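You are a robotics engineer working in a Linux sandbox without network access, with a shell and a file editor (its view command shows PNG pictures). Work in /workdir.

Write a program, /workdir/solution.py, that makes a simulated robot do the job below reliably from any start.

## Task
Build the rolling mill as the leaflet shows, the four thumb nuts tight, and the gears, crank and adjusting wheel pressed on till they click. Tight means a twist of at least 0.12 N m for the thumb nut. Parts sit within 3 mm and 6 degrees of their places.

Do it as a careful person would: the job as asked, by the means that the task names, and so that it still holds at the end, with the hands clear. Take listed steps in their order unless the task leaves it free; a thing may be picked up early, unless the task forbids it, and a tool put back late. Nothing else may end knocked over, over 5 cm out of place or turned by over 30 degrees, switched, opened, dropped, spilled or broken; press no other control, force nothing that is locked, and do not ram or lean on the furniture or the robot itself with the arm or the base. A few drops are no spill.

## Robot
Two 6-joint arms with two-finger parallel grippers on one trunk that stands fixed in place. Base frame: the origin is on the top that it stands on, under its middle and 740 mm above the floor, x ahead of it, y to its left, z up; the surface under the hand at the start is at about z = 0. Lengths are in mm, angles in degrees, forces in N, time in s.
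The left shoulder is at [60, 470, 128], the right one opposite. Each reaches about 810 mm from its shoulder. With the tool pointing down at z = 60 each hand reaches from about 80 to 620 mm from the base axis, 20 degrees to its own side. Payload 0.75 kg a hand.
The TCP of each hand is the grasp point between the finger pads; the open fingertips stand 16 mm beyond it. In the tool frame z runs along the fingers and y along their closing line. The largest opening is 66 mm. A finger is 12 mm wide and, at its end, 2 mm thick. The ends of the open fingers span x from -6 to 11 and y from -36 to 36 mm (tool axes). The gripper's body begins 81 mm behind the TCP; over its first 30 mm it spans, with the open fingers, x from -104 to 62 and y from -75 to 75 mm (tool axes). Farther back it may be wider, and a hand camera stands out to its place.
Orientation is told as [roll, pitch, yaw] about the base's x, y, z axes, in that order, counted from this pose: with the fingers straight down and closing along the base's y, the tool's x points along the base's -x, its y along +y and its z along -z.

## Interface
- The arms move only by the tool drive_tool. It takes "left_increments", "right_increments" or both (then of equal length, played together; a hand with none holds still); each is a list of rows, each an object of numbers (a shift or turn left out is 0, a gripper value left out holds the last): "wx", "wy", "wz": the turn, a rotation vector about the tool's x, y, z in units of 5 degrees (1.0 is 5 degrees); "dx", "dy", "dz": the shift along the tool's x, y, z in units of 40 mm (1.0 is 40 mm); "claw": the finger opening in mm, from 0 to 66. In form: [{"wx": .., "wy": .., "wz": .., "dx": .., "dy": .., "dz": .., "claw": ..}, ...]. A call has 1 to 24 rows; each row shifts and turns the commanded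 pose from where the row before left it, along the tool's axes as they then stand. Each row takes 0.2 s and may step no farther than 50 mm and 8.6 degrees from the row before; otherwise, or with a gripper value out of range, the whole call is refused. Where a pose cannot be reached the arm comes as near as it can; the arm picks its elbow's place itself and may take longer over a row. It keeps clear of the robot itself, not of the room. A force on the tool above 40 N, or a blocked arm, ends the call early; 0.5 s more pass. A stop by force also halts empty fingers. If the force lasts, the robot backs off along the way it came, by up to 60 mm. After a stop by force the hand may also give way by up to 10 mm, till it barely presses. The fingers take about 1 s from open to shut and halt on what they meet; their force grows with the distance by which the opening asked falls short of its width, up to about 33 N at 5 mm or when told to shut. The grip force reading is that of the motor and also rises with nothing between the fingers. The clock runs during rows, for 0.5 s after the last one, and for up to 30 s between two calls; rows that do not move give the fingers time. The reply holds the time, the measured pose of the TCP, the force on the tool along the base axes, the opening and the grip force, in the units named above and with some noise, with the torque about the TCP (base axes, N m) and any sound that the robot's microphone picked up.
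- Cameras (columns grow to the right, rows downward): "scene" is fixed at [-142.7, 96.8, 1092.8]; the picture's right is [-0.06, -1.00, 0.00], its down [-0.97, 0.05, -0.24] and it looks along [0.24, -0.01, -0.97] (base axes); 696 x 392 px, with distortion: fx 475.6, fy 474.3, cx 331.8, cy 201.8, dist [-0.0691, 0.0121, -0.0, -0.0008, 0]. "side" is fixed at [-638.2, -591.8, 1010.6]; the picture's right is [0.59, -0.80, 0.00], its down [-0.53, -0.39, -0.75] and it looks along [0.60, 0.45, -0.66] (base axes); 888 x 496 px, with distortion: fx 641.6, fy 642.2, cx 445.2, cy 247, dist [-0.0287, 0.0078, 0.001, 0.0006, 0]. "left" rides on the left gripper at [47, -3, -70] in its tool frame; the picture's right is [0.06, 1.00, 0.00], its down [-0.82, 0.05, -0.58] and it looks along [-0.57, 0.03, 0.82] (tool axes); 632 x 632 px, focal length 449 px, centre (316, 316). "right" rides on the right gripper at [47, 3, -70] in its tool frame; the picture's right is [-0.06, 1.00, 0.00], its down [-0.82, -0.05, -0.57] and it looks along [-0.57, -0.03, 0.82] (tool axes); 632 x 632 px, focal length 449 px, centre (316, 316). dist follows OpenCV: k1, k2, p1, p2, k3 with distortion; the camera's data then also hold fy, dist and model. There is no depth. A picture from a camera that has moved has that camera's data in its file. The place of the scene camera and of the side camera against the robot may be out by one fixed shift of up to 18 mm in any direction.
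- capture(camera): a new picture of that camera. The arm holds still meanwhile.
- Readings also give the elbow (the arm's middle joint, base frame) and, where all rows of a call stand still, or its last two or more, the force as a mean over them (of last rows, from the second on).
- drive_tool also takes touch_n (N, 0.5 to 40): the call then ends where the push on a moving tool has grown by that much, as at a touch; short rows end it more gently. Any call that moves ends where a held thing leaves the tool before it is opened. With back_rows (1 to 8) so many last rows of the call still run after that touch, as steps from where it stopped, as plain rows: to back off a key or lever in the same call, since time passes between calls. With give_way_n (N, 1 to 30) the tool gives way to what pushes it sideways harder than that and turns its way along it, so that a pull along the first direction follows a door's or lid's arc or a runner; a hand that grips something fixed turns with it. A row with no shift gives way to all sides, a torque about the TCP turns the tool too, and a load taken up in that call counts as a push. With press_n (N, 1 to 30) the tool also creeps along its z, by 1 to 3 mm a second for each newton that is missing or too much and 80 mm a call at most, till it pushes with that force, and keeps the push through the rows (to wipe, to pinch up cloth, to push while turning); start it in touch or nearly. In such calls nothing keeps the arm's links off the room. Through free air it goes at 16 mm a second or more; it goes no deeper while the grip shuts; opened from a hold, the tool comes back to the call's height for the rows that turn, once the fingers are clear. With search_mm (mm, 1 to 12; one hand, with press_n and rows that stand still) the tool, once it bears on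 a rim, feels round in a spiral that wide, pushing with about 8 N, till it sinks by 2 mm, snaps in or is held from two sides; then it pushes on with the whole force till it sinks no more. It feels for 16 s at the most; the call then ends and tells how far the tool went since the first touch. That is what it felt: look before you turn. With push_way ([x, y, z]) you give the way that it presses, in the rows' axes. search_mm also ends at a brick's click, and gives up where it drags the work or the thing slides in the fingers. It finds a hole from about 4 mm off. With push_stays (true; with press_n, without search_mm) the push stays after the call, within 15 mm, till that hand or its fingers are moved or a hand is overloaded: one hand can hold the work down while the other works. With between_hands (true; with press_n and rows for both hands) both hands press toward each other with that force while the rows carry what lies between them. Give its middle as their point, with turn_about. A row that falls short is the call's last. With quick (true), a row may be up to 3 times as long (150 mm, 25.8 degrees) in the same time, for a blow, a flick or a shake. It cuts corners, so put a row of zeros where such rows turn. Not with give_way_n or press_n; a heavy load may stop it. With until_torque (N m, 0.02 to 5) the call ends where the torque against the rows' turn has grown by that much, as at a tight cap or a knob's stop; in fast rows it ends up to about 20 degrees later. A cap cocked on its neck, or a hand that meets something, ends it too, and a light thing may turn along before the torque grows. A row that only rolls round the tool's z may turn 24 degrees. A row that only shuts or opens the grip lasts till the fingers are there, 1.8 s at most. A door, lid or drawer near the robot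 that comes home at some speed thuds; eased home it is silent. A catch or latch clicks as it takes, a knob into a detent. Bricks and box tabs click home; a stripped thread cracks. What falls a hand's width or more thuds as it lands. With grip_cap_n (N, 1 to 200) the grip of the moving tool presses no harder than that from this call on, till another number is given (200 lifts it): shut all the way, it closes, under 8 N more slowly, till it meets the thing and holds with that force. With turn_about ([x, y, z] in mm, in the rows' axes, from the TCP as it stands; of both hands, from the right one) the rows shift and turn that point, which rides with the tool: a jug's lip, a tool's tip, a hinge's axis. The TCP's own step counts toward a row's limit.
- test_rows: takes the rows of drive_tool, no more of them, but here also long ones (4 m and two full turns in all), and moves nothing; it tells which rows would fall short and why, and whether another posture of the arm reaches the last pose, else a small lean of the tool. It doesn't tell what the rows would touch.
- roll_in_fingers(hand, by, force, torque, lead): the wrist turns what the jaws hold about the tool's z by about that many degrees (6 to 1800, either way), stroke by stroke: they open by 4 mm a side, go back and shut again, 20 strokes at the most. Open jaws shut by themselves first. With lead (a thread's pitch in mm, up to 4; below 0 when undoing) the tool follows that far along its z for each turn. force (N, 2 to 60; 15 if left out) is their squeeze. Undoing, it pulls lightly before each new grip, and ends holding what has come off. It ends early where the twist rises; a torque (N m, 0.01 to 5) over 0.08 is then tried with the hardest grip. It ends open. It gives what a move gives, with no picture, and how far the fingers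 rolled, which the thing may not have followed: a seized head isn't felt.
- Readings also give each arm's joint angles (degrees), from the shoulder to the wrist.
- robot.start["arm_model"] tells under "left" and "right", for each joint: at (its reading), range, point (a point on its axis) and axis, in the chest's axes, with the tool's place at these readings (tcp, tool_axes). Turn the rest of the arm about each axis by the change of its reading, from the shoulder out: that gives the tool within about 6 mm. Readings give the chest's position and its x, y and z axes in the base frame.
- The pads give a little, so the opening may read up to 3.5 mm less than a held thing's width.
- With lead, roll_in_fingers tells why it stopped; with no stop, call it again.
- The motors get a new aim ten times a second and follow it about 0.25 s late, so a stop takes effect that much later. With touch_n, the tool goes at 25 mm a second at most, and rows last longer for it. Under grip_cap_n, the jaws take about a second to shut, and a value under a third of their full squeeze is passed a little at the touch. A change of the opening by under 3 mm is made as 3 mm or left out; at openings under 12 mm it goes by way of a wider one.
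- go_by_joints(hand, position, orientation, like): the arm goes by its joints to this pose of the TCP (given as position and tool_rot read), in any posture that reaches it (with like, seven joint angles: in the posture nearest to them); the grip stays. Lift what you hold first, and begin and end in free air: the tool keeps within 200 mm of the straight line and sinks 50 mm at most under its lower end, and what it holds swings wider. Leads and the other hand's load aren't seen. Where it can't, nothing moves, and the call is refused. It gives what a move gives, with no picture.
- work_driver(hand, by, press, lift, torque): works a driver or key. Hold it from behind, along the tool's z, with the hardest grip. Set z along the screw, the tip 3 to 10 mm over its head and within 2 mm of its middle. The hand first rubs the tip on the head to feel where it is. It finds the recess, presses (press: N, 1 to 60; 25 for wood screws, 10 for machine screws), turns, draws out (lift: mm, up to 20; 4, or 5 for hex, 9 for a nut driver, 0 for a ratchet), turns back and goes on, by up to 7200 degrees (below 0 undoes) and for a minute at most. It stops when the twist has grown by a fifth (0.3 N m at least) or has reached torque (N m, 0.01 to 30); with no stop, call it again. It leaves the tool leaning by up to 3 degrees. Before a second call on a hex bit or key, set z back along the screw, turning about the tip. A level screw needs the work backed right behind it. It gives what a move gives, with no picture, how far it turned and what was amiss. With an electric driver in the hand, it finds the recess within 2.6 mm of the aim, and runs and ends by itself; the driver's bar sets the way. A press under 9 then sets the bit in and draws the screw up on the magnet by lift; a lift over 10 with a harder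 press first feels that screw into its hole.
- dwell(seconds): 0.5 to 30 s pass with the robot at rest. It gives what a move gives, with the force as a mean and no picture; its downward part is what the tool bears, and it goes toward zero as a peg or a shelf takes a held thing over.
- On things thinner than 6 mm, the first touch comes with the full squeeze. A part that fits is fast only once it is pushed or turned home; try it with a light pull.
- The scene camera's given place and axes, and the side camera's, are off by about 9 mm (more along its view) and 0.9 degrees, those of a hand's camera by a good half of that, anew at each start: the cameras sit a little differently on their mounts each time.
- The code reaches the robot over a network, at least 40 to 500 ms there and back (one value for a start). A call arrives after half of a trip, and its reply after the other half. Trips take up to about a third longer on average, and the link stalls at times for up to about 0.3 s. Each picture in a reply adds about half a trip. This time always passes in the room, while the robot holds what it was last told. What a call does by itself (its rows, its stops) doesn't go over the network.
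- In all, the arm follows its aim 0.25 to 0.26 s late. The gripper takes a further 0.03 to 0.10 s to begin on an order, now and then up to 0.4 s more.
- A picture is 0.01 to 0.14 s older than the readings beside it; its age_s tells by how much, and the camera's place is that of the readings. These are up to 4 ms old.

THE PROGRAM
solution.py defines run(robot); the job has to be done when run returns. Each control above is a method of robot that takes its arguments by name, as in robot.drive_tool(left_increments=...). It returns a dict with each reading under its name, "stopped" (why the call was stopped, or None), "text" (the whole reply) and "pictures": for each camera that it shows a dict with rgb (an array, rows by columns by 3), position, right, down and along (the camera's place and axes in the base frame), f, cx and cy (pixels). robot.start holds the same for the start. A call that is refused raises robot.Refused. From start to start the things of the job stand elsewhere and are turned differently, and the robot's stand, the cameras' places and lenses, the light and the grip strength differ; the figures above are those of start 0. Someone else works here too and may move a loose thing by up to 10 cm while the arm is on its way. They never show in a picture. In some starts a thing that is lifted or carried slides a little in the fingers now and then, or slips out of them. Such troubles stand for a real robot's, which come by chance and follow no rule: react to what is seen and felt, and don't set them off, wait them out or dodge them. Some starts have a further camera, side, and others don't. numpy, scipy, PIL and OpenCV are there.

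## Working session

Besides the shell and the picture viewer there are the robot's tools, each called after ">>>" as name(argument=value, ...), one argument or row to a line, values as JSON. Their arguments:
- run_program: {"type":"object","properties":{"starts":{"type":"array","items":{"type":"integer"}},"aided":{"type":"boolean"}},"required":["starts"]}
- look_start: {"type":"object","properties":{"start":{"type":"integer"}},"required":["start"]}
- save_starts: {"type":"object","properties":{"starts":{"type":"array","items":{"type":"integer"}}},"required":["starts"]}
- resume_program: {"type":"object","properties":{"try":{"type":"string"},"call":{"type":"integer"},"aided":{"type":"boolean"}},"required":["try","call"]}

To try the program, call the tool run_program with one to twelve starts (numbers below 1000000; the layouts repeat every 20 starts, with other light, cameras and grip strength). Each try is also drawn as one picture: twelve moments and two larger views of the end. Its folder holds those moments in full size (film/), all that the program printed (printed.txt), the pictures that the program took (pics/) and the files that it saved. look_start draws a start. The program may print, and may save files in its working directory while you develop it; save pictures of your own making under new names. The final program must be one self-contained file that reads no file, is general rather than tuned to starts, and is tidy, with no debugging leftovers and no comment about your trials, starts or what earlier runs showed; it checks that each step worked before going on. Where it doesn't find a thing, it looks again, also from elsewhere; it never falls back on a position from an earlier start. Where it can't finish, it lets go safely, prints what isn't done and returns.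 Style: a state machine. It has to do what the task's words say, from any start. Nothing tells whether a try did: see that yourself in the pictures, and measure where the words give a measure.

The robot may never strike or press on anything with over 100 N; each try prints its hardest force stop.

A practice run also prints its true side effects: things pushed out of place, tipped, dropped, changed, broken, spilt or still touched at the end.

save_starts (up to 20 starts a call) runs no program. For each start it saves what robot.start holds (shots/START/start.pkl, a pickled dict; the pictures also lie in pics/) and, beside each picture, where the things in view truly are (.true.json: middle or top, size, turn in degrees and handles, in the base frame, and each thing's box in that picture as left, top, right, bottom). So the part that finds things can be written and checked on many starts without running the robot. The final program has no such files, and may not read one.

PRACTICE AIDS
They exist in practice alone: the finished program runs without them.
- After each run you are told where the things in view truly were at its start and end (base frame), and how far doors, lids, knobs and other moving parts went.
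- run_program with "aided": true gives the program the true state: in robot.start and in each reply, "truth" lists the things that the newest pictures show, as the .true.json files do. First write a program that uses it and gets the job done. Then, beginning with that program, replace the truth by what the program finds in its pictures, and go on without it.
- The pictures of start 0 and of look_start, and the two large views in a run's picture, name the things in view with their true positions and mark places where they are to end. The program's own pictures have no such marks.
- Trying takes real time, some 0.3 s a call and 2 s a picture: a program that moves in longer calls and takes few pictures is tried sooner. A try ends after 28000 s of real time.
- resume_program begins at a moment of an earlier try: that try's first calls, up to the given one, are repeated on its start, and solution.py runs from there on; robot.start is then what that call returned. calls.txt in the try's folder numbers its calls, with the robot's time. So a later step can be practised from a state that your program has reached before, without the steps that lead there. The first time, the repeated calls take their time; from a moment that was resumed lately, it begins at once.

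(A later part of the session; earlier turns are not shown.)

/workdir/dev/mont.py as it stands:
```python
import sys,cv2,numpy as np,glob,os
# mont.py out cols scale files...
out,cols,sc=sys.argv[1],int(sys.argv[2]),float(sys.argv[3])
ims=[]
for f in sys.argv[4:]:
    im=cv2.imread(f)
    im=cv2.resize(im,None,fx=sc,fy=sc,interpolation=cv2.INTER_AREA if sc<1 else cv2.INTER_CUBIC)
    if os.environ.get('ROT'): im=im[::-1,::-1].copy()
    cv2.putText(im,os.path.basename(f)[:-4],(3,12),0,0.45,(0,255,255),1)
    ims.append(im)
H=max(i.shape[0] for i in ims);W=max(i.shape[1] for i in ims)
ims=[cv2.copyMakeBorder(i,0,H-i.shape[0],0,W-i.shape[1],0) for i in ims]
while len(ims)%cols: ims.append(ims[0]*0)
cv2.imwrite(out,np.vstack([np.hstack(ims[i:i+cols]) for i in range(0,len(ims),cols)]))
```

>>> resume_program(
  try="018_start28",
  call=494,
)

```text
start 28: the program ran to its end; ended at 1018 s after 192 calls; force stops 0; side effects: mill gear is still touched; picture: runs/024_start28/film.png
truly, at the start (base frame, mm): mill frame middle [173.0, 8.0, 73.0], turned -94.0 degrees; bottom bearing middle [84.0, 275.0, 16.0], turned -80.0 degrees; bottom bearing middle [168.0, 291.0, 16.0], turned -80.0 degrees; spacer bearing middle [94.0, 224.0, 23.0], turned -80.0 degrees; spacer bearing middle [177.0, 240.0, 23.0], turned -80.0 degrees; pressure block middle [103.0, 173.0, 17.0], turned -80.0 degrees; pressure block middle [187.0, 189.0, 17.0], turned -80.0 degrees; plain roller middle [216.0, -234.0, 22.0], turned 3.0 degrees; grooved roller middle [280.0, -222.0, 22.0], turned 3.0 degrees; yoke middle [257.0, 254.0, 22.0], turned -80.0 degrees; thumb nut middle [29.0, -160.0, 13.0], turned -87.0 degrees; thumb nut middle [31.0, -212.0, 13.0],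 turned -87.0 degrees; thumb nut middle [34.0, -264.0, 13.0], turned -87.0 degrees; thumb nut middle [37.0, -316.0, 13.0], turned -87.0 degrees; gear middle [145.0, -158.0, 13.0], turned -87.0 degrees; gear middle [148.0, -224.0, 13.0], turned -87.0 degrees
truly, at the end (base frame, mm): mill frame middle [179.0, 172.0, 62.0], turned 86.0 degrees; bottom bearing middle [178.0, 156.0, 22.0], turned -94.0 degrees; bottom bearing middle [179.0, 163.0, 102.0], turned 86.0 degrees; spacer bearing middle [179.0, 183.0, 20.0], turned -94.0 degrees; spacer bearing middle [179.0, 191.0, 100.0], turned 86.0 degrees; pressure block middle [180.0, 210.0, 18.0], turned 86.0 degrees; pressure block middle [180.0, 218.0, 98.0], turned 86.0 degrees; plain roller middle [179.0, 171.0, 75.0], turned -5.0 degrees; grooved roller middle [180.0, 204.0, 65.0], turned -5.0 degrees; yoke middle [181.0, 240.0, 55.0], turned 87.0 degrees; thumb nut middle [29.0, -160.0, 13.0], turned -87.0 degrees; thumb nut middle [159.0, 240.0, 16.0], turned 177.0 degrees; thumb nut middle [34.0, -264.0, 13.0], turned -87.0 degrees; thumb nut middle [37.0, -316.0, 13.0], turned -87.0 degrees; gear middle [165.0, -85.0, 105.0], turned -155.0 degrees; gear middle [179.0, 174.0, 118.0], turned -81.0 degrees
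Setback in press: the gear does not click
Setback in press: the gear does not click
halted align the gear is not seen in the fingers
real 1134 s, 686 calls
```

```bash
cd /workdir; cat runs/024_start28/log.txt | grep -v "sight.*True.*\] \(alt.*\)\?$" | sed -n '25,400p' | cut -c1-190
```

```text
[ 527  352]    nudge [ 1.5   0.79 -1.89]
[ 528  352]    nudge [1.76 0.55 0.09]
[ 529  353]    nudge [0.48 0.05 2.14]
[ 529  353] == tighten thumb nut 
[ 530  362]    roll claw 0 -> -158 T 0.33 w 18.8 F [ 0.1  2.1 -0.1] off [0.3  0.74 3.67] nut -0.4 t 808.9
[ 531  370]    roll claw 0 -> -154 T 0.36 w 18.8 F [-0.7  1.3 -0.3] off [0.26 0.69 3.69] nut -0.4 t 810.3
[ 532  378]    roll claw 0 -> -150 T 0.39 w 19.1 F [ 1.1  1.7 -0.3] off [-0.12  0.59  3.7 ] nut -0.4 t 811.7
[ 532  378] == release thumb nut  off seat [-0.21  0.23 -0.39  0.73  1.27  0.  ]
[ 533  381]    grip 31 -> 31.3 0.1
[ 534  382] == check thumb nut 
[ 535  383]    grip 66 -> 66.1 0.1
[ 536  385] == choose gear  off seat [-0.12  0.2  -0.29  0.71  1.22  0.  ]
[ 538  391]    travel l [310. 400. 230.] off [-0.31 -1.32  0.83 -0.25  0.17 -0.08] q [ 15. -18. 109.   1.  91.  16.]
[ 538  391] == reach gear 
[ 539  394]    travel r [ 141.29 -215.81   93.9 ] off [-2.31 -2.57  1.07  0.44  0.25  0.16] q [ 75.  -0. 119.  -5.  72.  -1.]
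[ 542  398]    creep r 1 off [-0.3  0.   0.3  0.1 -0.1 -0.1]
[ 547  403]    creep r 4 off [ 0.1 -0.8  0.2  0.1 -0.1  0.3]
[ 547  403] == grasp gear 
[ 548  406]    grip 0 -> 30.4 33.0
[ 550  409] == carry gear inhand [-0.43  0.05 -0.64 -0.05 -2.66  0.13]
[ 551  417]    travel r [ 159.86 -118.38   76.14] off [-5.83 -0.81  1.48  0.3  -0.87 -0.61] q [ 65.   7. 156. -30. -61.   8.]
[ 551  417] == align gear inhand [-0.43  0.05 -0.64 -0.05 -2.66  0.13]
[ 555  424]    creep r 3 off [-1.  -2.3  1.2 -0.5  0.5  0.2]
[ 560  433]    creep r 4 off [-1.5 -1.   0.5 -0.2  0.   0.2]
[ 564  440]    creep r 2 off [ 2.1 -3.7  1.2 -0.8 -0.5  0. ]
[ 569  448]    creep r 4 off [ 0.   0.3  0.1  0.1 -0.1 -0.1]
[ 569  448] == insert gear inhand [-1.09  0.05 -0.6   0.18  1.52  0.23] off seat [ 0.03  0.28 31.78  0.07 -0.09 -0.1 ]
[ 570  452]      feed lag [ 0.5 -0.4  0.2 -0.2 -0.3 -0.1] dq [-0.2  0.1 -0.1 -0.5 -0.2  0. ] F [0.6, -2.4, 0.4]
[ 571  458]      feed lag [ 0.7 -0.2  0.7 -0.3 -0.3 -0.1] dq [-0.1  0.3 -0.1 -0.4 -0.3 -0. ] F [-0.1, -3.4, 0.5]
[ 572  465]      feed lag [ 0.9 -0.2  0.5 -0.3 -0.3 -0.1] dq [-0.   0.2 -0.1 -0.4 -0.3 -0. ] F [-0.8, -3.6, 1.1]
[ 573  475]      feed lag [ 1.  -0.2  0.3 -0.2 -0.4 -0.2] dq [-0.1  0.1 -0.1 -0.5 -0.2 -0.1] F [-0.4, -2.3, 0.7]
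[ 574  484]      feed lag [ 1.  -0.3  1.4 -0.2 -0.3 -0.3] dq [ 0.1  0.2 -0.2 -0.2 -0.2 -0.2] F [-0.5, -6.8, 2.2]
[ 575  494]      feed lag [ 1.3 -1.   3.1 -0.2 -0.3 -0.3] dq [ 0.3  0.2 -0.5  0.   0.1 -0.2] F [-2.3, -13.5, 5.4]
[ 576  497] == press gear inhand [-1.04 -0.01 -1.05 -0.37  1.6   0.08] off seat [-0.28 -1.03  2.78  0.26  0.13 -0.27]
[ 577  533]    bear 3 F [ -2.2 -13.1   4.8] [ 0.39 -1.1   2.02  0.29 -0.03 -0.45]
[ 578  549]    bear 6 F [ -3.2 -17.4   4.7] [ 0.52 -1.23  1.82  0.24 -0.18 -0.91]
[ 579  565]    bear 9 F [ -2.  -19.    2.5] [ 0.46 -1.12  1.46  0.26 -0.53 -1.32]
[ 580  580]    bear 12 F [ -2.8 -18.9  -0.7] [ 1.08 -0.96  0.49  0.2  -0.89 -1.8 ]
[ 581  597]   <drive_tool> heard: snap
[ 581  597]    bear 15 F [ -4.4 -21.   -1.8] [ 0.87 -0.7  -1.33  0.14 -1.34 -2.33]
[ 581  597] == release gear inhand [-1.04 -0.01 -1.05 -0.37  1.6   0.08] off seat [ 0.87 -0.7  -1.33  0.14 -1.34 -2.33]
[ 582  612]    bear 0 F [-0.4 -6.1  1.7] [ 0.43 -0.59 -1.6   0.08 -1.35 -2.59]
[ 583  617]    grip 42 -> 41.5 0.1
[ 584  622] == check gear 
[ 585  623]    grip 66 -> 65.5 0.0
[ 586  624] == choose gear  off seat [-0.41 -0.29  3.27  0.11 -0.69 -0.  ]
[ 586  625] == reach gear 
[ 587  631]    travel r [ 131.02 -154.3    93.9 ] off [ 7.83  0.19 -0.35 -0.24  1.79  1.04] q [ 87.   4. 114. -19.  67. -57.]
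[ 590  636]    creep r 1 off [ 2.1 -1.4  0.6  0.3  0.1 -0.5]
[ 595  642]    creep r 4 off [-0.7  0.9 -0.5  0.1 -0.1 -0.1]
[ 595  642] == grasp gear 
[ 596  644]    grip 0 -> 31.3 33.1
[ 598  647] == carry gear inhand [ 0.86  0.08 -1.2  -0.35 -3.22 -0.17]
[ 599  656]    travel r [ 164.06 -101.02  109.19] off [-6.98 -0.96  0.89  0.08 -1.56  0.09] q [ 58.   3. 149. -49. -58.  52.]
[ 599  656] == align gear inhand [ 0.86  0.08 -1.2  -0.35 -3.22 -0.17]
[ 603  665]    creep r 3 off [ 2.2  0.4 -0.1  0.1 -0.2 -0.2]
[ 604  667]    sight r frame True 0.73  206 [-1.43 -0.13  0.54 -0.06  0.03  1.4 ] STRAYED (narrow 0.64)
[ 608  673]    creep r 4 off [ 0.4  1.2  0.5  0.3 -0.2  0.1]
[ 610  677]    sight r frame True 0.73  155 [-3.27  0.14 -0.04  0.09 -0.05  1.28] STRAYED (narrow 0.61)
[ 612  682]    creep r 2 off [ 2.   2.8  0.7  0.6 -0.5  0.2]
[ 617  692]    creep r 4 off [ 0.7  1.4  0.3  0.2  0.1 -0. ]
[ 621  702]    creep r 2 off [-0.4  2.5 -0.7  0.6 -0.1 -0.1]
[ 626  716]    creep r 4 off [ 1.1  0.2 -0.6 -0.1 -0.2 -0.2]
[ 630  731]    creep r 2 off [ 1.5 -1.7  0.1 -0.3 -0.4  0.1]
[ 631  734]    sight r frame True 0.73  177 [-1.23  1.18  0.56  0.11  0.03 -0.48] STRAYED (narrow 0.63)
[ 635  743]    creep r 4 off [ 0.7  0.1 -0.2  0.  -0.1  0.2]
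[ 635  743] == insert gear inhand [ 0.86  0.41 -1.9   2.47 -0.47  0.45] off seat [ 0.75  0.12 14.73  0.05 -0.12  0.22]
[ 636  749]      feed lag [ 1.   0.8  0.6  0.3 -0.3  0.1] dq [-0.   0.1 -0.1 -0.3 -0.4  0.1] F [-0.9, -4.5, 0.5]
[ 637  756]      feed lag [ 0.9  1.3 -0.   0.1 -0.2  0. ] dq [ 0.2 -0.1  0.1  0.1 -0.3 -0.1] F [-1.1, -3.5, 0.0]
[ 638  765]      feed lag [ 0.9  1.3  0.1  0.1 -0.2  0.1] dq [ 0.2 -0.   0.1  0.2 -0.3 -0. ] F [-1.7, -4.2, 1.0]
[ 639  773]      feed lag [ 1.6  1.5  1.5  0.2 -0.4 -0.1] dq [ 0.3  0.  -0.2  0.2 -0.2 -0.1] F [-2.5, -10.1, 2.4]
[ 640  782]      feed lag [ 1.6  1.5  3.8  0.1 -0.3 -0.1] dq [ 0.6  0.2 -0.6  0.5  0.1 -0.1] F [-3.1, -15.3, 6.0]
[ 641  785] == press gear inhand [ 0.63  0.31 -1.7   2.26  0.46  0.74] off seat [ 1.62  0.31  2.59 -0.44 -1.05 -0.32]
[ 642  805]    bear 3 F [ -2.  -14.4   2.9] [ 1.42  0.92  1.79 -0.37 -1.03 -0.65]
[ 643  816]    bear 6 F [ -3.8 -18.5   4.7] [ 1.32  0.99  0.52  0.2  -0.83 -1.55]
[ 644  828]    bear 9 F [ -4.8 -22.4   2.3] [ 0.95  1.38 -0.79  0.9  -0.76 -2.28]
[ 645  841]    bear 12 F [ -6.4 -31.3   4.4] [ 0.96  2.61 -1.89  1.68 -0.5  -3.18]
[ 646  853]    bear 15 F [ -6.6 -32.8   3.2] [-0.56  3.03 -3.73  2.61 -0.02 -4.07]
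[ 647  863]    bear 18 F [ -7.1 -35.2   3.9] [-3.45  3.42 -6.37  3.72  0.63 -5.32]
[ 647  863] SETBACK press gear Setback('the gear does not click')
[ 647  863] == recover gear inhand [ 0.63  0.31 -1.7   2.26  0.46  0.74]
[ 648  875] == carry gear inhand [ 0.63  0.31 -1.7   2.26  0.46  0.74]
[ 650  879]    travel r [164.44 -99.05 109.07] off [-3.82  3.66  1.33 -0.87 -1.03 -0.15] q [ 59.   6. 150. -47. -65.  47.]
[ 650  879] == align gear inhand [ 0.63  0.31 -1.7   2.26  0.46  0.74]
[ 654  888]    creep r 3 off [ 0.8  2.1 -0.4  0.5 -0.2 -0.1]
[ 655  890]    sight r frame True 0.71  198 [-1.14 -0.82  0.29 -0.07  0.03  1.93] STRAYED (narrow 0.58)
[ 659  898]    creep r 4 off [ 0.4 -0.1 -0.6 -0.1 -0.1 -0.1]
[ 659  898] == insert gear inhand [ 0.61  0.12 -3.28  2.82 -2.53  0.9 ] off seat [ 0.37 -0.09 14.28 -0.08 -0.09 -0.13]
[ 660  900]      feed lag [-1.1  0.6  0.1  0.1  0.2 -0.1] dq [ 0.1  0.1 -0.   0.1  0.1 -0.1] F [-1.2, -3.2, -0.1]
[ 661  908]      feed lag [-1.1  2.   0.9  0.3  0.1 -0.2] dq [ 0.4  0.2 -0.1  0.1  0.1 -0.2] F [-0.6, -5.5, -0.2]
[ 662  919]      feed lag [-0.2  1.9  1.1  0.2 -0.  -0.1] dq [ 0.4  0.1 -0.1  0.2  0.  -0.2] F [-0.5, -4.3, -0.3]
[ 663  928]      feed lag [-0.2  2.2  2.9  0.2 -0.  -0.2] dq [ 0.6  0.3 -0.4  0.4  0.3 -0.3] F [-2.0, -14.1, 2.8]
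[ 664  931] == press gear inhand [ 0.69  0.07 -3.48  2.66 -2.13  1.19] off seat [ 0.33  1.07  4.69 -0.23 -0.34 -0.46]
[ 665  950]    bear 3 F [-0.7 -8.  -0.9] [-0.18  2.11  3.07  0.08 -0.22 -0.82]
[ 666  964]    bear 6 F [ -2.9 -13.3  -0.3] [-0.86  2.5   1.18  0.8  -0.16 -1.59]
[ 667  979]    bear 9 F [ -4.5 -27.5   0.8] [-0.97  3.96 -0.07  1.83 -0.13 -2.45]
[ 668  992]    bear 12 F [ -5.7 -30.9  -0.2] [-1.44  5.01 -1.4   2.57  0.11 -3.06]
[ 669 1004]    bear 15 F [ -5.5 -31.2  -0.4] [-3.76  5.35 -3.9   3.67  0.74 -4.09]
[ 670 1013]    bear 18 F [ -6.1 -31.1  -0.6] [-6.77  5.69 -7.44  4.99  1.45 -5.23]
[ 671 1023]    bear 21 F [ -6.5 -30.2  -0.9] [-10.92   6.72 -12.46   6.69   2.39  -6.63]
[ 672 1034]    bear 24 F [ -6.  -29.4  -0.9] [-16.97   7.35 -19.31   8.41   3.56  -8.44]
[ 673 1045]    bear 27 F [ -5.5 -27.2  -1.1] [-23.95   7.34 -26.98   9.66   4.98 -10.03]
[ 674 1057]    bear 30 F [ -4.8 -23.2  -2.1] [-32.06   7.79 -36.23  11.24   6.37 -11.43]
[ 675 1069]    bear 33 F [ -1.7 -20.2  -4.4] [-39.41   7.91 -47.04  12.71   7.47 -12.7 ]
[ 676 1079]    bear 36 F [ -2.2 -17.2  -5.1] [-46.12   7.91 -59.14  13.74   8.44 -13.82]
[ 677 1088]    bear 39 F [  1.6 -13.8  -4.2] [-54.22   7.6  -73.59  14.73   9.64 -15.14]
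[ 678 1096]    bear 42 F [  3.6 -11.1  -8.2] [-58.44   7.11 -88.17  15.74  10.29 -16.24]
[ 679 1114]    bear 45 F [-0.2 -4.5 -0.2] [ -83.98  -16.16 -110.97   12.88   13.74  -16.92]
[ 680 1116]    bear 48 F [ 0.  -3.2 -0.9] [ -99.55  -24.58 -130.02   12.68   15.53  -18.44]
[ 681 1119]    bear 51 F [-0.3 -4.5  0.1] [-110.63  -30.89 -146.63   12.97   16.37  -19.86]
[ 682 1121]    bear 54 F [-0.4 -4.5  0. ] [-116.2   -34.88 -162.41   13.3    16.67  -21.03]
[ 683 1124]    bear 57 F [-1.2 -5.3  0. ] [-117.86  -37.44 -178.69   13.79   16.48  -22.29]
[ 683 1124] SETBACK press gear Setback('the gear does not click')
[ 683 1124] == recover gear inhand [ 0.69  0.07 -3.48  2.66 -2.13  1.19]
[ 683 1124] == carry gear inhand [ 0.69  0.07 -3.48  2.66 -2.13  1.19]
[ 685 1132]    travel r [164.31 -96.46 109.49] off [-5.67  0.69  0.35  0.01 -1.35  0.63] q [ 60.   3. 149. -47. -56.  36.]
[ 685 1132] == align gear inhand [ 0.69  0.07 -3.48  2.66 -2.13  1.19]
[ 686 1134]    sight r gear False 0.10 1215 [-0.8  -0.35 -0.27  0.26  0.54 -0.46] alt 0.24
[ 686 1134] SETBACK align gear Setback('the gear is not seen in the fingers')
```

```bash
cd /workdir; python3 dev/mont.py /tmp/a.png 2 0.72 runs/024_start28/v0631.jpg runs/024_start28/v0641.jpg runs/024_start28/v0655.jpg runs/024_start28/v0664.jpg; sed -n '/\[ 631/,/\[ 642/p' runs/024_start28/log.txt | grep sight | cut -c1-150
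```

```text
[ 631  733]    sight r gear True 0.56 1278 [-0.01 -0.01 -0.05 -0.11 -0.04  0.  ] alt 0.57
[ 631  734]    sight r frame True 0.73  177 [-1.23  1.18  0.56  0.11  0.03 -0.48] STRAYED (narrow 0.63)
[ 631  734]    sight r gear True 0.57 1085 [-0.19 -0.27  0.86 -0.09 -0.18 -0.01] 
[ 631  734]    sight r plain roller True 0.56  185 [ 0.45 -0.25 -0.19  0.   -0.01  0.18] 
[ 631  734]    sight r yoke True 0.75  226 [-0.08 -0.37 -0.1   0.06  0.03  0.15] 
[ 631  734]    sight r spacer bearing True 0.82  220 [ 0.9  -0.26 -0.38 -0.09 -0.01  0.02] 
[ 631  734]    sight r pressure block True 0.83  142 [ 0.56 -0.18 -0.13 -0.02  0.    0.  ] 
[ 631  734]    sight r bottom bearing True 0.79  221 [ 0.16  0.01 -0.29 -0.01  0.02  0.01] 
[ 641  784]    sight r gear True 0.60 1281 [ 0.08 -0.01 -0.23 -0.59 -0.75 -0.32] alt 0.64
[ 641  784]    sight r gear True 0.50  895 [ 0.46 -0.14 -0.41 -0.01 -0.    0.01] 
[ 641  784]    sight r plain roller True 0.64  140 [ 0.05  0.08  0.11  0.   -0.05  0.06] 
[ 641  784]    sight r yoke True 0.81  225 [-0.29 -0.03  0.04  0.04 -0.04 -0.02] 
[ 641  784]    sight r spacer bearing True 0.83  186 [ 0.55 -0.02 -0.09 -0.03  0.   -0.01] 
[ 641  785]    sight r pressure block True 0.83  247 [ 0.47 -0.1  -0.15 -0.07 -0.04 -0.  ] 
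[ 641  785]    sight r bottom bearing True 0.79  129 [-0.14  0.16 -0.36 -0.05  0.03  0.  ] 
```

View /tmp/a.png

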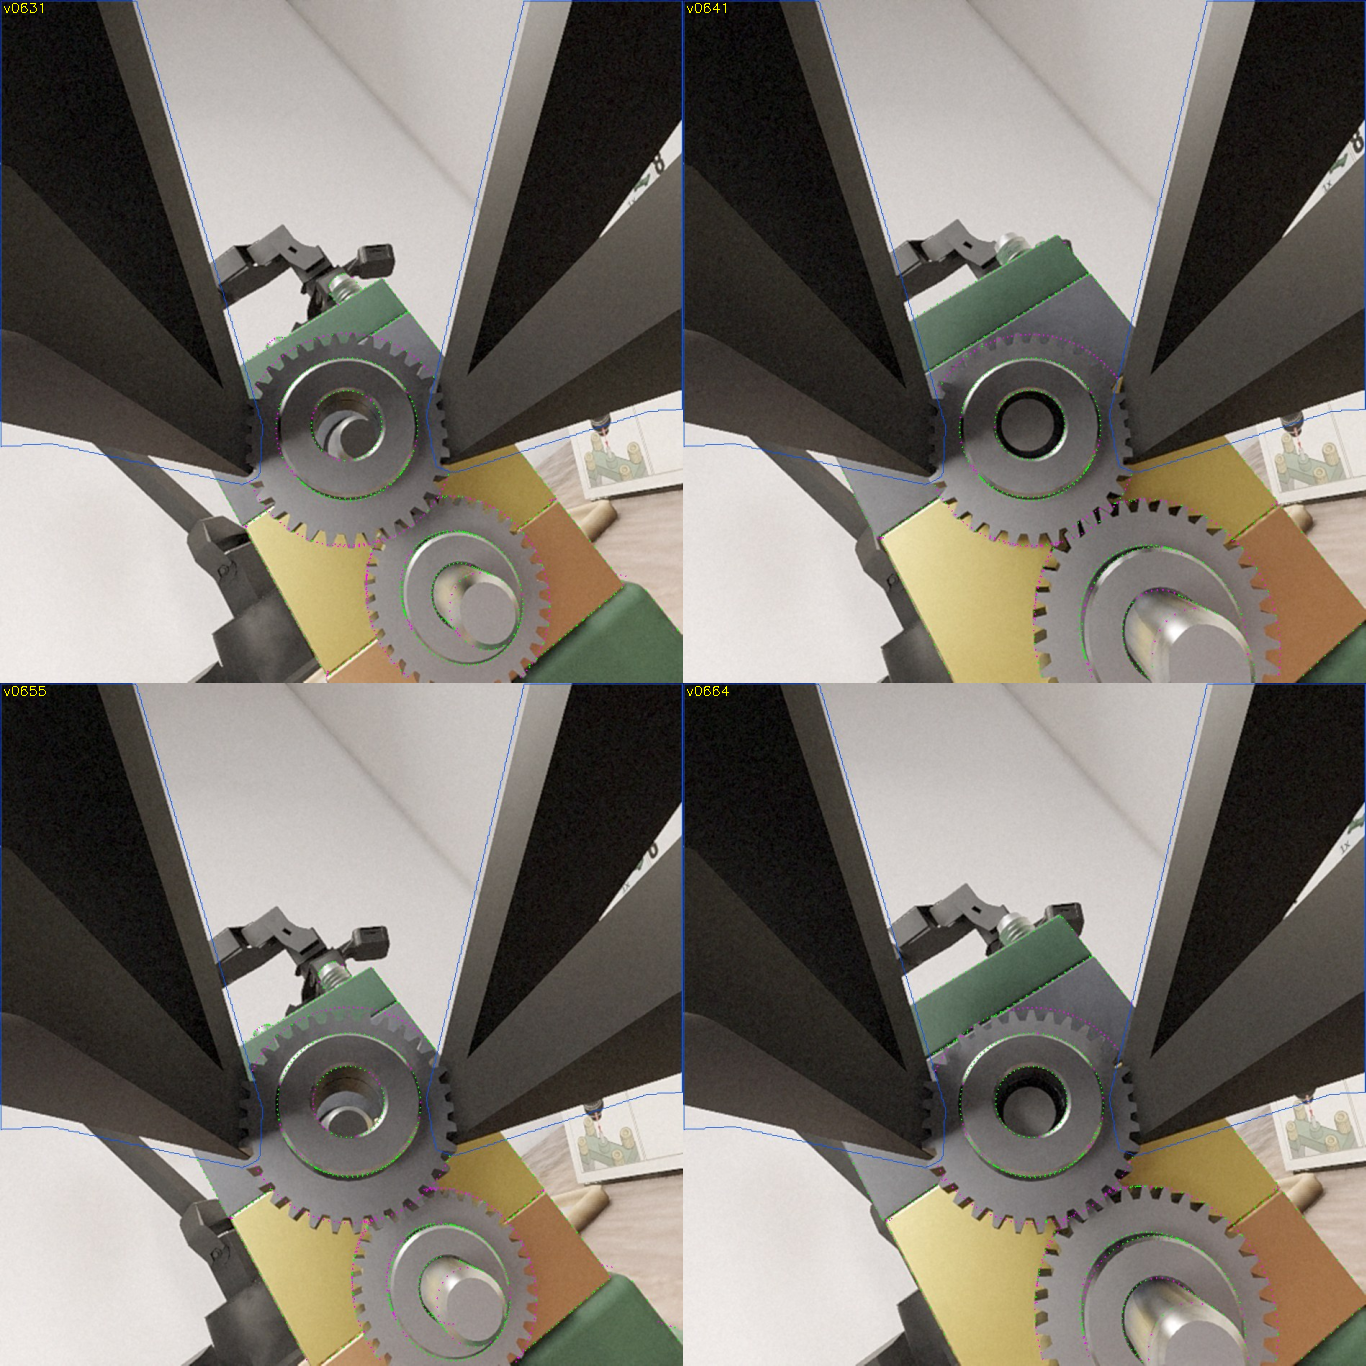

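```bash
cd /workdir; ls; wc -l src/* dev/*.py; cat src/00_head* src/80_steps*
```

```text
dev
pics
runs
shots
solution.py
src
start0
    18 src/00_head.py
    74 src/10_geometry.py
   125 src/20_shape.py
   156 src/30_parts.py
   209 src/40_view.py
    81 src/50_belief.py
    74 src/55_joints.py
   262 src/60_hand.py
   266 src/70_bench.py
    71 src/80_steps.py
   388 src/90_machine.py
    17 dev/armplot.py
    24 dev/base.py
     8 dev/build.py
    12 dev/dplot.py
    10 dev/geo0.py
    45 dev/geo1.py
   150 dev/hooks.py
    22 dev/kin.py
    17 dev/lib0.py
    50 dev/lib1.py
    76 dev/mock.py
    14 dev/mont.py
    24 dev/replay.py
    22 dev/sagfit.py
    70 dev/sfm.py
     7 dev/show.py
    18 dev/x_collect.py
    22 dev/x_fric.py
     1 dev/x_run.py
    55 dev/x_screw.py
     6 dev/x_skip.py
    12 dev/x_survey.py
  2406 total
"""Builds the rolling mill of the leaflet with two soft-jointed arms.

Every thing is found by fitting its edges in the hand cameras' pictures.  One Kalman filter holds
the things' poses together with the errors of the arms and cameras, so each part is aimed at its
place as the hand that holds it sees both.  A state machine takes the leaflet's steps in order and
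checks each before the next.  Lengths are in mm, angles in degrees, forces in N.
"""

import contextlib
import dataclasses
import functools
import itertools

import cv2
import numpy as np
from scipy.spatial.transform import Rotation


# ---------------------------------------------------------------- the leaflet

@dataclasses.dataclass
class Hold:
    """How a kind of part is gripped: its width, the fingertips' height on it, and the tool's possible turns."""
    width: float
    tip: float
    bearings: tuple = (0,)
    pitches: tuple = (0,)

    def grips(self):
        """The tool's poses in the part's axes."""
        return [shift(z=self.tip) @ turn(Z, bearing) @ turn(Y, pitch) @ DOWNWARD @ shift(-PAD, 0, -FINGERTIP)
                for bearing, pitch in itertools.product(self.bearings, self.pitches)]


HOLDS = {BEARING: Hold(18, 4, (90,)), SPACER: Hold(18, 16.5, (90,)), PRESSURE: Hold(18, 12, (90,)), YOKE: Hold(30, 2),
         PLAIN: Hold(32, -5, (180,)), GROOVED: Hold(32, -5, (180,)), NUT: Hold(21, 2.5),
         GEAR: Hold(32, 2.3, pitches=(14, 20, 27, 34)), CRANK: Hold(20.6, 2.3, (180, 162, 198), (14, 20, 27, 34)),
         WHEEL: Hold(44, 13, pitches=(0, -12, -22, 12, 22))}


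@dataclasses.dataclass(eq=False)
class Step:
    """A part goes along its own -z to a seat in the frame's axes, where it is laid, screwed, pressed or handed over.

    It is guided over the last `stroke` of that way, is clear of everything at `reach`, and is let
    go `early` where the fingers have no room to go on.
    """
    kind: Kind
    side: str
    seat: np.ndarray
    stroke: float
    reach: float
    early: float = 0.0
    manner: str = "lay"


def over_posts(kind, x, level, early=0.0):
    return Step(kind, "left", shift(x, 0, level), POST_TOP - level, POST_TOP - level, early)


def into_bearings(kind, level):
    return Step(kind, "right", shift(z=level), 16, POST_TOP + 16 - level)


def onto_thread(x, y):
    return Step(NUT, "right" if x > 0 else "left", shift(x, y, NUT_SEAT), POST_TOP - NUT_SEAT, 15, manner="screw")


def onto_shaft(kind, start, tip, level):
    return Step(kind, "right", shift(start, 0, level) @ turn(Y, 90), tip - start, tip - start, manner="press")


def handover(side):
    """Rests a nut on the yoke, where both hands reach it."""
    return Step(NUT, side, shift(25, 0, YOKE_TOP), 0, 22, manner="rest")


def leaflet():
    return [over_posts(BEARING, 40, 50), over_posts(BEARING, -40, 50), into_bearings(PLAIN, 70),
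            over_posts(SPACER, 40, 70, 1.0), over_posts(SPACER, -40, 70, 1.0), into_bearings(GROOVED, 103),
            over_posts(PRESSURE, 40, 103, 4.5), over_posts(PRESSURE, -40, 103, 4.5), over_posts(YOKE, 0, 124),
            *(onto_thread(x, y) for x, y in POSTS),
            onto_shaft(GEAR, 51, 81.5, 70), onto_shaft(GEAR, 51, 64.7, 103), onto_shaft(CRANK, 65, 81.5, 70),
            Step(WHEEL, "right", shift(z=144), 12, 12, manner="press")]


def alike(kind):
    """The turns about its z that leave a part as it was."""
    return [turn(Z, angle) for angle in range(0, 360, int(kind.period) or 15)]
```

```bash
cd /workdir; cat src/90_machine*
```

```text
# ---------------------------------------------------------------- the state machine

HELD_DOUBT = spread(1.5, 1.0, 1.5, 1.5, 3.0, 1.5)
SEATED_DOUBT = spread(0.5, 0.5, 1.5, 0.7, 0.7, 0.7)
LEEWAY = {"lay": (2.5, 2.5), "screw": (2.5, 2.5), "press": (2.5, 6), "rest": (9, 3)}  # across and along the seat's axis
FULL_ROLL = 160
BINDING, TIGHT = 0.16, 0.19  # N m; a reading of the twist includes up to 0.07 of the wrist's friction
HARDEST_PUSH = 34.0
PATIENCE = 8


class Assembly:
    """Takes the leaflet's steps in order.  Each state is a method that returns the next one.

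    survey > choose > reach > grasp > carry > align > insert > release > check > choose ... > finish
    A nut goes from insert by screw, stroke, regrip and tighten to release, a push fit by press.
    A setback in any state leads to recover, from there to carry, regrip, put_down, search or
    choose, and to give_up if a step has too many.
    """

    def __init__(self, robot):
        self.robot, self.bench, self.steps = robot, Bench(robot), leaflet()
        self.hand = self.bench.hands["left"]
        self.part = self.grip = self.seat = self.origin = None
        self.setbacks = self.strokes = 0
        self.surveyed = self.bound = self.fast = False

    def run(self, state):
        while state is not None:
            try:
                state = state()
            except (Setback, self.robot.Refused) as setback:
                print(f"Setback in {state.__name__}: {setback}")
                self.setbacks += 1
                state = self.recover if self.setbacks <= PATIENCE else self.give_up

    # -------- planning

    @property
    def step(self):
        return self.steps[0]

    def use(self, hand):
        if hand is not self.hand:
            self.bench.park(self.hand)
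        self.hand = hand

    def awkwardness(self, hand, poses, width, but=None, roll=0):
        """How crowded some poses of a hand are, and how far they twist its wrist from a roll."""
        cost = sum(self.bench.crowding(hand, pose, hand.hull(width), but) for pose in poses)
        if np.isinf(cost):
            return cost
        return cost + np.sum((hand.posture(poses[0])[[3, 5]] - [0, hand.joints.sign * roll]) ** 2) / 1600

    def sweep(self, hand):
        """The ends of the longest range over which a hand's wrist may roll at the step's seat."""
        rolls = np.arange(-FULL_ROLL, FULL_ROLL + 1, 20)
        angles = hand.joints.solve(self.bench.frame.pose @ self.step.seat @ DOWNWARD @ shift(z=-FINGERTIP), False)
        if angles is None:
            raise Setback(f"a post is out of the {hand.side} arm's reach")
        postures = [np.r_[(angles - hand.joints.local)[:5], hand.joints.sign * roll] for roll in rolls]
        gaps = self.bench.clearances(hand, postures, BODY)[:, 1:].min(axis=1)
        clear = gaps >= min(6, np.median(gaps))
        runs = [rolls[list(run)] for free, run in itertools.groupby(range(len(rolls)), clear.__getitem__) if free]
        return max(runs, key=len)[[0, -1]]

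    def best_seat(self, hand, grip):
        """Of the step's equal seats, the one that suits a grip best, and its awkwardness."""
        step, options = self.step, []
        roll = self.sweep(hand)[0] + 15 if step.manner == "screw" else 0
        for seat in (step.seat @ spin for spin in alike(step.kind)):
            poses = [self.bench.frame.pose @ seat @ shift(z=height) @ grip for height in (step.early, step.reach + 6)]
            options.append((self.awkwardness(hand, poses, HOLDS[step.kind].width + 8, self.part, roll), seat))
        return min(options, key=lambda option: option[0])

    def best_pick(self, hand):
        """The loose part of the step's kind that suits a hand best, and the grip on it; None if it reaches none."""
        hold, loose, options = HOLDS[self.step.kind], self.bench.loose(self.step.kind), []
        for upright in hold.grips():
            grips, at_seat = [spin @ upright for spin in alike(self.step.kind)], self.best_seat(hand, upright)[0]
            for part in [part for part in loose if part.parent is self.bench.frame] or loose:
                costs = [self.awkwardness(hand, [part.pose @ grip], hold.width + 14, part) for grip in grips]
                options.append((min(costs) + at_seat, part, grips[np.argmin(costs)]))
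        cost, *pick = min(options, key=lambda option: option[0], default=(np.inf,))
        return None if np.isinf(cost) else pick

    # -------- where the part is

    def before_grip(self, height):
        """The tool's pose so far short of its grip on the part."""
        return self.part.pose @ shift(z=height) @ self.grip

    def before_seat(self, height):
        """The tool's pose that holds the part so far short of its seat."""
        return self.bench.frame.pose @ self.seat @ shift(z=height) @ inverse(self.part.local)

    def off_seat(self):
        """Where the part is, in its seat's axes."""
        return to_twist(inverse(self.bench.frame.pose @ self.seat) @ self.part.pose)

    def off_nut(self):
        """The way from the fingertips to where they take the nut on its thread, in the tool's axes."""
        spot = apply(self.bench.frame.pose @ self.seat, max(self.off_seat()[2] - 1.5, 2.5) * Z)
        return apply(inverse(self.hand.tool.pose), spot) - [PAD, 0, FINGERTIP]

    @property
    def way(self):
        return -(self.bench.frame.pose @ self.seat)[:3, 2]

    @property
    def guided(self):
        """Whether the part is on its posts or its shaft."""
        if self.seat is None or self.part not in self.bench.things:
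            return False
        return np.hypot(*self.off_seat()[:2]) < 6 and self.off_seat()[2] < self.step.reach + 2

    @property
    def gripped(self):
        return -5 < self.hand.width - HOLDS[self.part.kind].width < 2.5

    @property
    def held_doubt(self):
        return carried(self.grip) @ HELD_DOUBT @ carried(self.grip).T

    def lost(self, why):
        self.bench.forget(self.part)
        return Setback(f"the {self.part.kind.name} {why}")

    def spot(self):
        """A new look at the part where it lies."""
        if not self.bench.sight(self.bench.view(self.hand), self.hand, self.part, PUSHED_DOUBT):
            raise self.lost("is not where it was")

    def feel(self, view):
        """Sees how the part lies in the fingers, where it may have slid."""
        self.part.fade(1.0, 0.05 * self.held_doubt)
        if not (self.gripped and self.bench.sight(view, self.hand, self.part, 6 * self.held_doubt)):
            raise Setback(f"the {self.part.kind.name} is not seen in the fingers")

    def watch(self):
        """A new look at the held part and at the mill."""
        view = self.bench.view(self.hand)
        self.feel(view)
        self.bench.sight_mill(view, self.hand)

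    # -------- states: fetching a part

    def survey(self):
        """Finds the frame and the parts, and learns each arm's errors."""
        for side in ("right", "left"):
            self.use(self.bench.hands[side])
            self.bench.calibrate(self.hand)
            self.bench.take_stock(self.hand)
        self.surveyed = True
        return self.search

    def search(self):
        """Looks for missing parts, from new sides after each setback."""
        bench = self.bench
        for spot in bench.lookouts():
            if not any(map(bench.missing, STOCK)):
                break
            self.use(bench.hands["left" if spot[1] > 0 else "right"])
            bench.look_for_strays(self.hand, spot, self.setbacks)
        return self.choose

    def choose(self):
        """Picks the part for the next step and the way to grip it."""
        self.part = self.seat = None
        if not self.steps:
            return self.finish
        hand = self.bench.hands[self.step.side]
        pick = self.best_pick(hand)
        if pick is None and self.step.manner == "screw":
            self.steps.insert(0, handover("right" if hand.side == "left" else "left"))
            return self.choose
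        if pick is None:
            raise Setback(f"there is no {self.step.kind.name} within reach")
        self.use(hand)
        self.part, self.grip = pick
        return self.reach

    def reach(self):
        """Brings the open fingers down round the part, looking again on the way."""
        bench, hand, part = self.bench, self.hand, self.part
        bench.travel(hand, bench.roomiest(hand, [self.before_grip(height) for height in (70, 55, 44, 36)]), claw=66)
        part.fade(1.0, spread(2, 2, 0, 0, 0, 3))
        self.spot()
        hand.glide(self.before_grip(30), claw=min(HOLDS[part.kind].width + 14, 66))
        hand.creep([self.before_grip(23)])
        self.spot()
        hand.creep([self.before_grip(height) for height in (16, 9, 4, 0)])
        return self.grasp

    def grasp(self):
        """Shuts the fingers on the part, lifts it, and sees how it lies in them."""
        hand, part = self.hand, self.part
        hand.grip(0)
        if not self.gripped:
            raise self.lost("is not between the fingers")
        self.origin, hand.held = part.pose, part
        part.attach(hand.tool, inverse(self.grip), self.held_doubt)
        hand.glide(shift(*30 * self.origin[:3, 2]) @ hand.tool.pose)
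        hand.tool.fade(0.7, 0.5 * SLACK_DOUBT)
        self.feel(self.bench.view(hand))
        return self.carry

    # -------- states: building it in

    def carry(self):
        """Takes the part to just before its place."""
        bench, hand = self.bench, self.hand
        self.seat, self.fast = self.best_seat(hand, inverse(self.part.local))[1], False
        bench.travel(hand, bench.roomiest(hand, [self.before_seat(self.step.reach + spare) for spare in (28, 22, 16, 11, 6)]))
        return self.align

    def align(self):
        """Lines the part up as it advances to just before its guide."""
        hand, stroke = self.hand, self.step.stroke
        for tries_left in (3, 2, 1, 0):
            for gaps in ((78, 56, 36, 22, 16, 12), (9, 6, 3.5, 1.2)):
                self.watch()
                hand.creep([self.before_seat(stroke + gap) for gap in gaps if stroke + gap < self.off_seat()[2] - 1])
            if np.hypot(*self.off_seat()[:2]) < 1.1 or not tries_left:
                return self.insert
            hand.glide(self.before_seat(stroke + 20), step=8)

    def insert(self):
        """Slides the part along its guide to its seat."""
        hand, step = self.hand, self.step
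        hand.heard = ""
        hand.feed(self.before_seat(step.stroke - 4 if step.manner == "screw" else step.early), self.way)
        self.watch()
        depth, state = {"screw": (step.stroke + 2, self.screw), "press": (step.stroke - 4, self.press)}.get(
            step.manner, (step.early + 4, self.release))
        if self.off_seat()[2] > depth:
            raise Setback(f"the {step.kind.name} is held up on its way in")
        return state

    def press(self):
        """Pushes harder and harder till the part clicks home."""
        hand = self.hand
        for force in range(3, 60, 3):
            if hand.clicked or -hand.felt @ self.way > HARDEST_PUSH:
                break
            hand.bear(force * self.way)
        self.fast = hand.clicked
        if not self.fast:
            raise Setback(f"the {self.part.kind.name} does not click")
        return self.release

    def screw(self):
        """Leaves the nut to its thread."""
        self.hand.bear(1.5 * self.way)
        self.part.attach(self.bench.frame, self.seat @ shift(z=self.off_seat()[2]), SEATED_DOUBT)
        self.hand.held, self.strokes = None, 0
        return self.stroke

    def stroke(self):
        """Turns the nut till the wrist is at its end or the nut binds; slowly where it may."""
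        hand = self.hand
        self.strokes += 1
        if self.strokes > 30:
            raise Setback("the thumb nut does not come tight")
        stop = hand.roll(0, self.sweep(hand)[1], 8 if self.off_seat()[2] < 2.4 else 24, until_torque=BINDING)
        self.bound = stop is not None and "torque" in stop
        return self.regrip

    def regrip(self):
        """Opens the fingers, rolls them back, sees how far the nut has got, and centres them on it."""
        bench, hand = self.bench, self.hand
        if np.hypot(*self.off_nut()[:2]) > 6:
            hand.nudge(-18 * Z)
        hand.roll(HOLDS[NUT].width + 10, self.sweep(hand)[0], 24)
        view = bench.view(hand)
        self.part.fade(1.0, spread(0.1, 0.1, 1.5, 0.1, 0.1, 0))
        bench.sight(view, hand, bench.frame)
        if not bench.sight(view, hand, self.part, 9 * SEATED_DOUBT):
            return self.release
        for _ in range(8):
            way = self.off_nut()
            if np.all(np.abs(way) < [1.5, 2.5, 2.2]):
                break
            hand.nudge(0.7 * way * [1, 1, np.hypot(*way[:2]) < 4])
        return self.tighten if self.bound else self.stroke

    def tighten(self):
        """Twists a nut that has bound as hard as the pads can, and measures that twist."""
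        hand, twists = self.hand, []
        for _ in range(3):
            hand.roll(0, hand.rolled + 4, 2)
            twists.append(hand.twist)
        self.bound, self.fast = False, np.median(twists) > TIGHT
        return self.release if self.fast else self.regrip

    def release(self):
        """Lets go of the part, and backs the fingers off along its guide."""
        hand, part, step = self.hand, self.part, self.step
        height = self.off_seat()[2]
        if hand.held:
            hand.bear(np.zeros(3))
            stays = step.manner in ("screw", "press") and not self.fast
            part.attach(self.bench.frame, self.seat @ shift(z=height * stays), SEATED_DOUBT)
        hand.held = None
        hand.grip(HOLDS[part.kind].width + 10)
        hand.glide(shift(*-max(step.reach + 8 - height, 20) * self.way) @ hand.tool.pose)
        hand.tool.fade(0.7, 0.5 * SLACK_DOUBT)
        return self.check

    def check(self):
        """Sees that the part sits in its place."""
        part, manner = self.part, self.step.manner
        self.hand.grip(66)
        if not self.bench.inspect(self.hand, part, 9 * SEATED_DOUBT):
            raise self.lost("is not seen in its place")
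        off, (across, along) = self.off_seat(), LEEWAY[manner]
        if np.hypot(*off[:2]) > across or abs(off[2]) > along or (manner in ("screw", "press") and not self.fast):
            raise Setback(f"the {part.kind.name} is not home")
        part.built_in, self.setbacks = manner != "rest", 0
        self.steps.pop(0)
        return self.choose

    def finish(self):
        self.bench.park(self.hand)
        print("The rolling mill is built.")

    # -------- states: setbacks

    def recover(self):
        """Backs the hand off; then goes on with the part that it still holds, or sees where that has got to."""
        bench, hand, part = self.bench, self.hand, self.part
        hand.rest()
        if hand.held and not self.gripped:
            if self.guided:
                return self.release
            hand.held = None
            bench.forget(part)
        if hand.held is None and hand.width < 60:
            hand.grip(min(max(hand.width, 22) + 10, 66))
        if hand.held and self.guided:
            hand.glide(self.before_seat(self.step.reach + 12), step=6)
        elif hand.tool.pose[2, 3] < 220:
            hand.glide(shift(*25 * (-hand.tool.pose[:3, 2])) @ hand.tool.pose)
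        if not self.surveyed:
            return self.survey
        if bench.frame_moved:
            bench.calibrate(hand)
        if hand.held:
            return self.carry if self.setbacks % 3 else self.put_down
        if self.guided and self.step.manner == "screw":
            bench.travel(hand, bench.frame.pose @ self.seat @ shift(z=26) @ self.grip)
            return self.regrip
        return self.search

    def put_down(self):
        """Sets the held part back where it came from."""
        hand, part = self.hand, self.part
        place, way = self.origin @ inverse(part.local), -self.origin[:3, 2]
        self.bench.travel(hand, shift(*-36 * way) @ place)
        hand.creep([shift(*-height * way) @ place for height in (24, 14)])
        hand.feed(place, way)
        hand.bear(np.zeros(3))
        hand.grip(min(hand.width + 12, 66))
        hand.held = None
        part.attach(None, self.origin, RESTING_DOUBT)
        hand.glide(shift(*-36 * way) @ place)
        return self.choose

    def give_up(self):
        """Lets go safely, takes the hand clear, and tells what is left to do."""
        hand = self.hand
        hand.rest()
        with contextlib.suppress(Setback, self.robot.Refused):
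            if hand.held and self.gripped:
                if self.guided:
                    hand.glide(self.before_seat(self.step.reach + 12), step=6)
                self.put_down()
        with contextlib.suppress(Setback, self.robot.Refused):
            hand.grip(min(hand.width + 12, 66))
            hand.glide(hand.tool.pose @ shift(z=-25))
            self.bench.park(hand)
        left = [step.kind.name for step in self.steps if step.manner != "rest"]
        print("Not done: " + ", ".join(left) if left else "The rolling mill is built, but the arm is not parked.")


def run(robot):
    assembly = Assembly(robot)
    assembly.run(assembly.survey)
```

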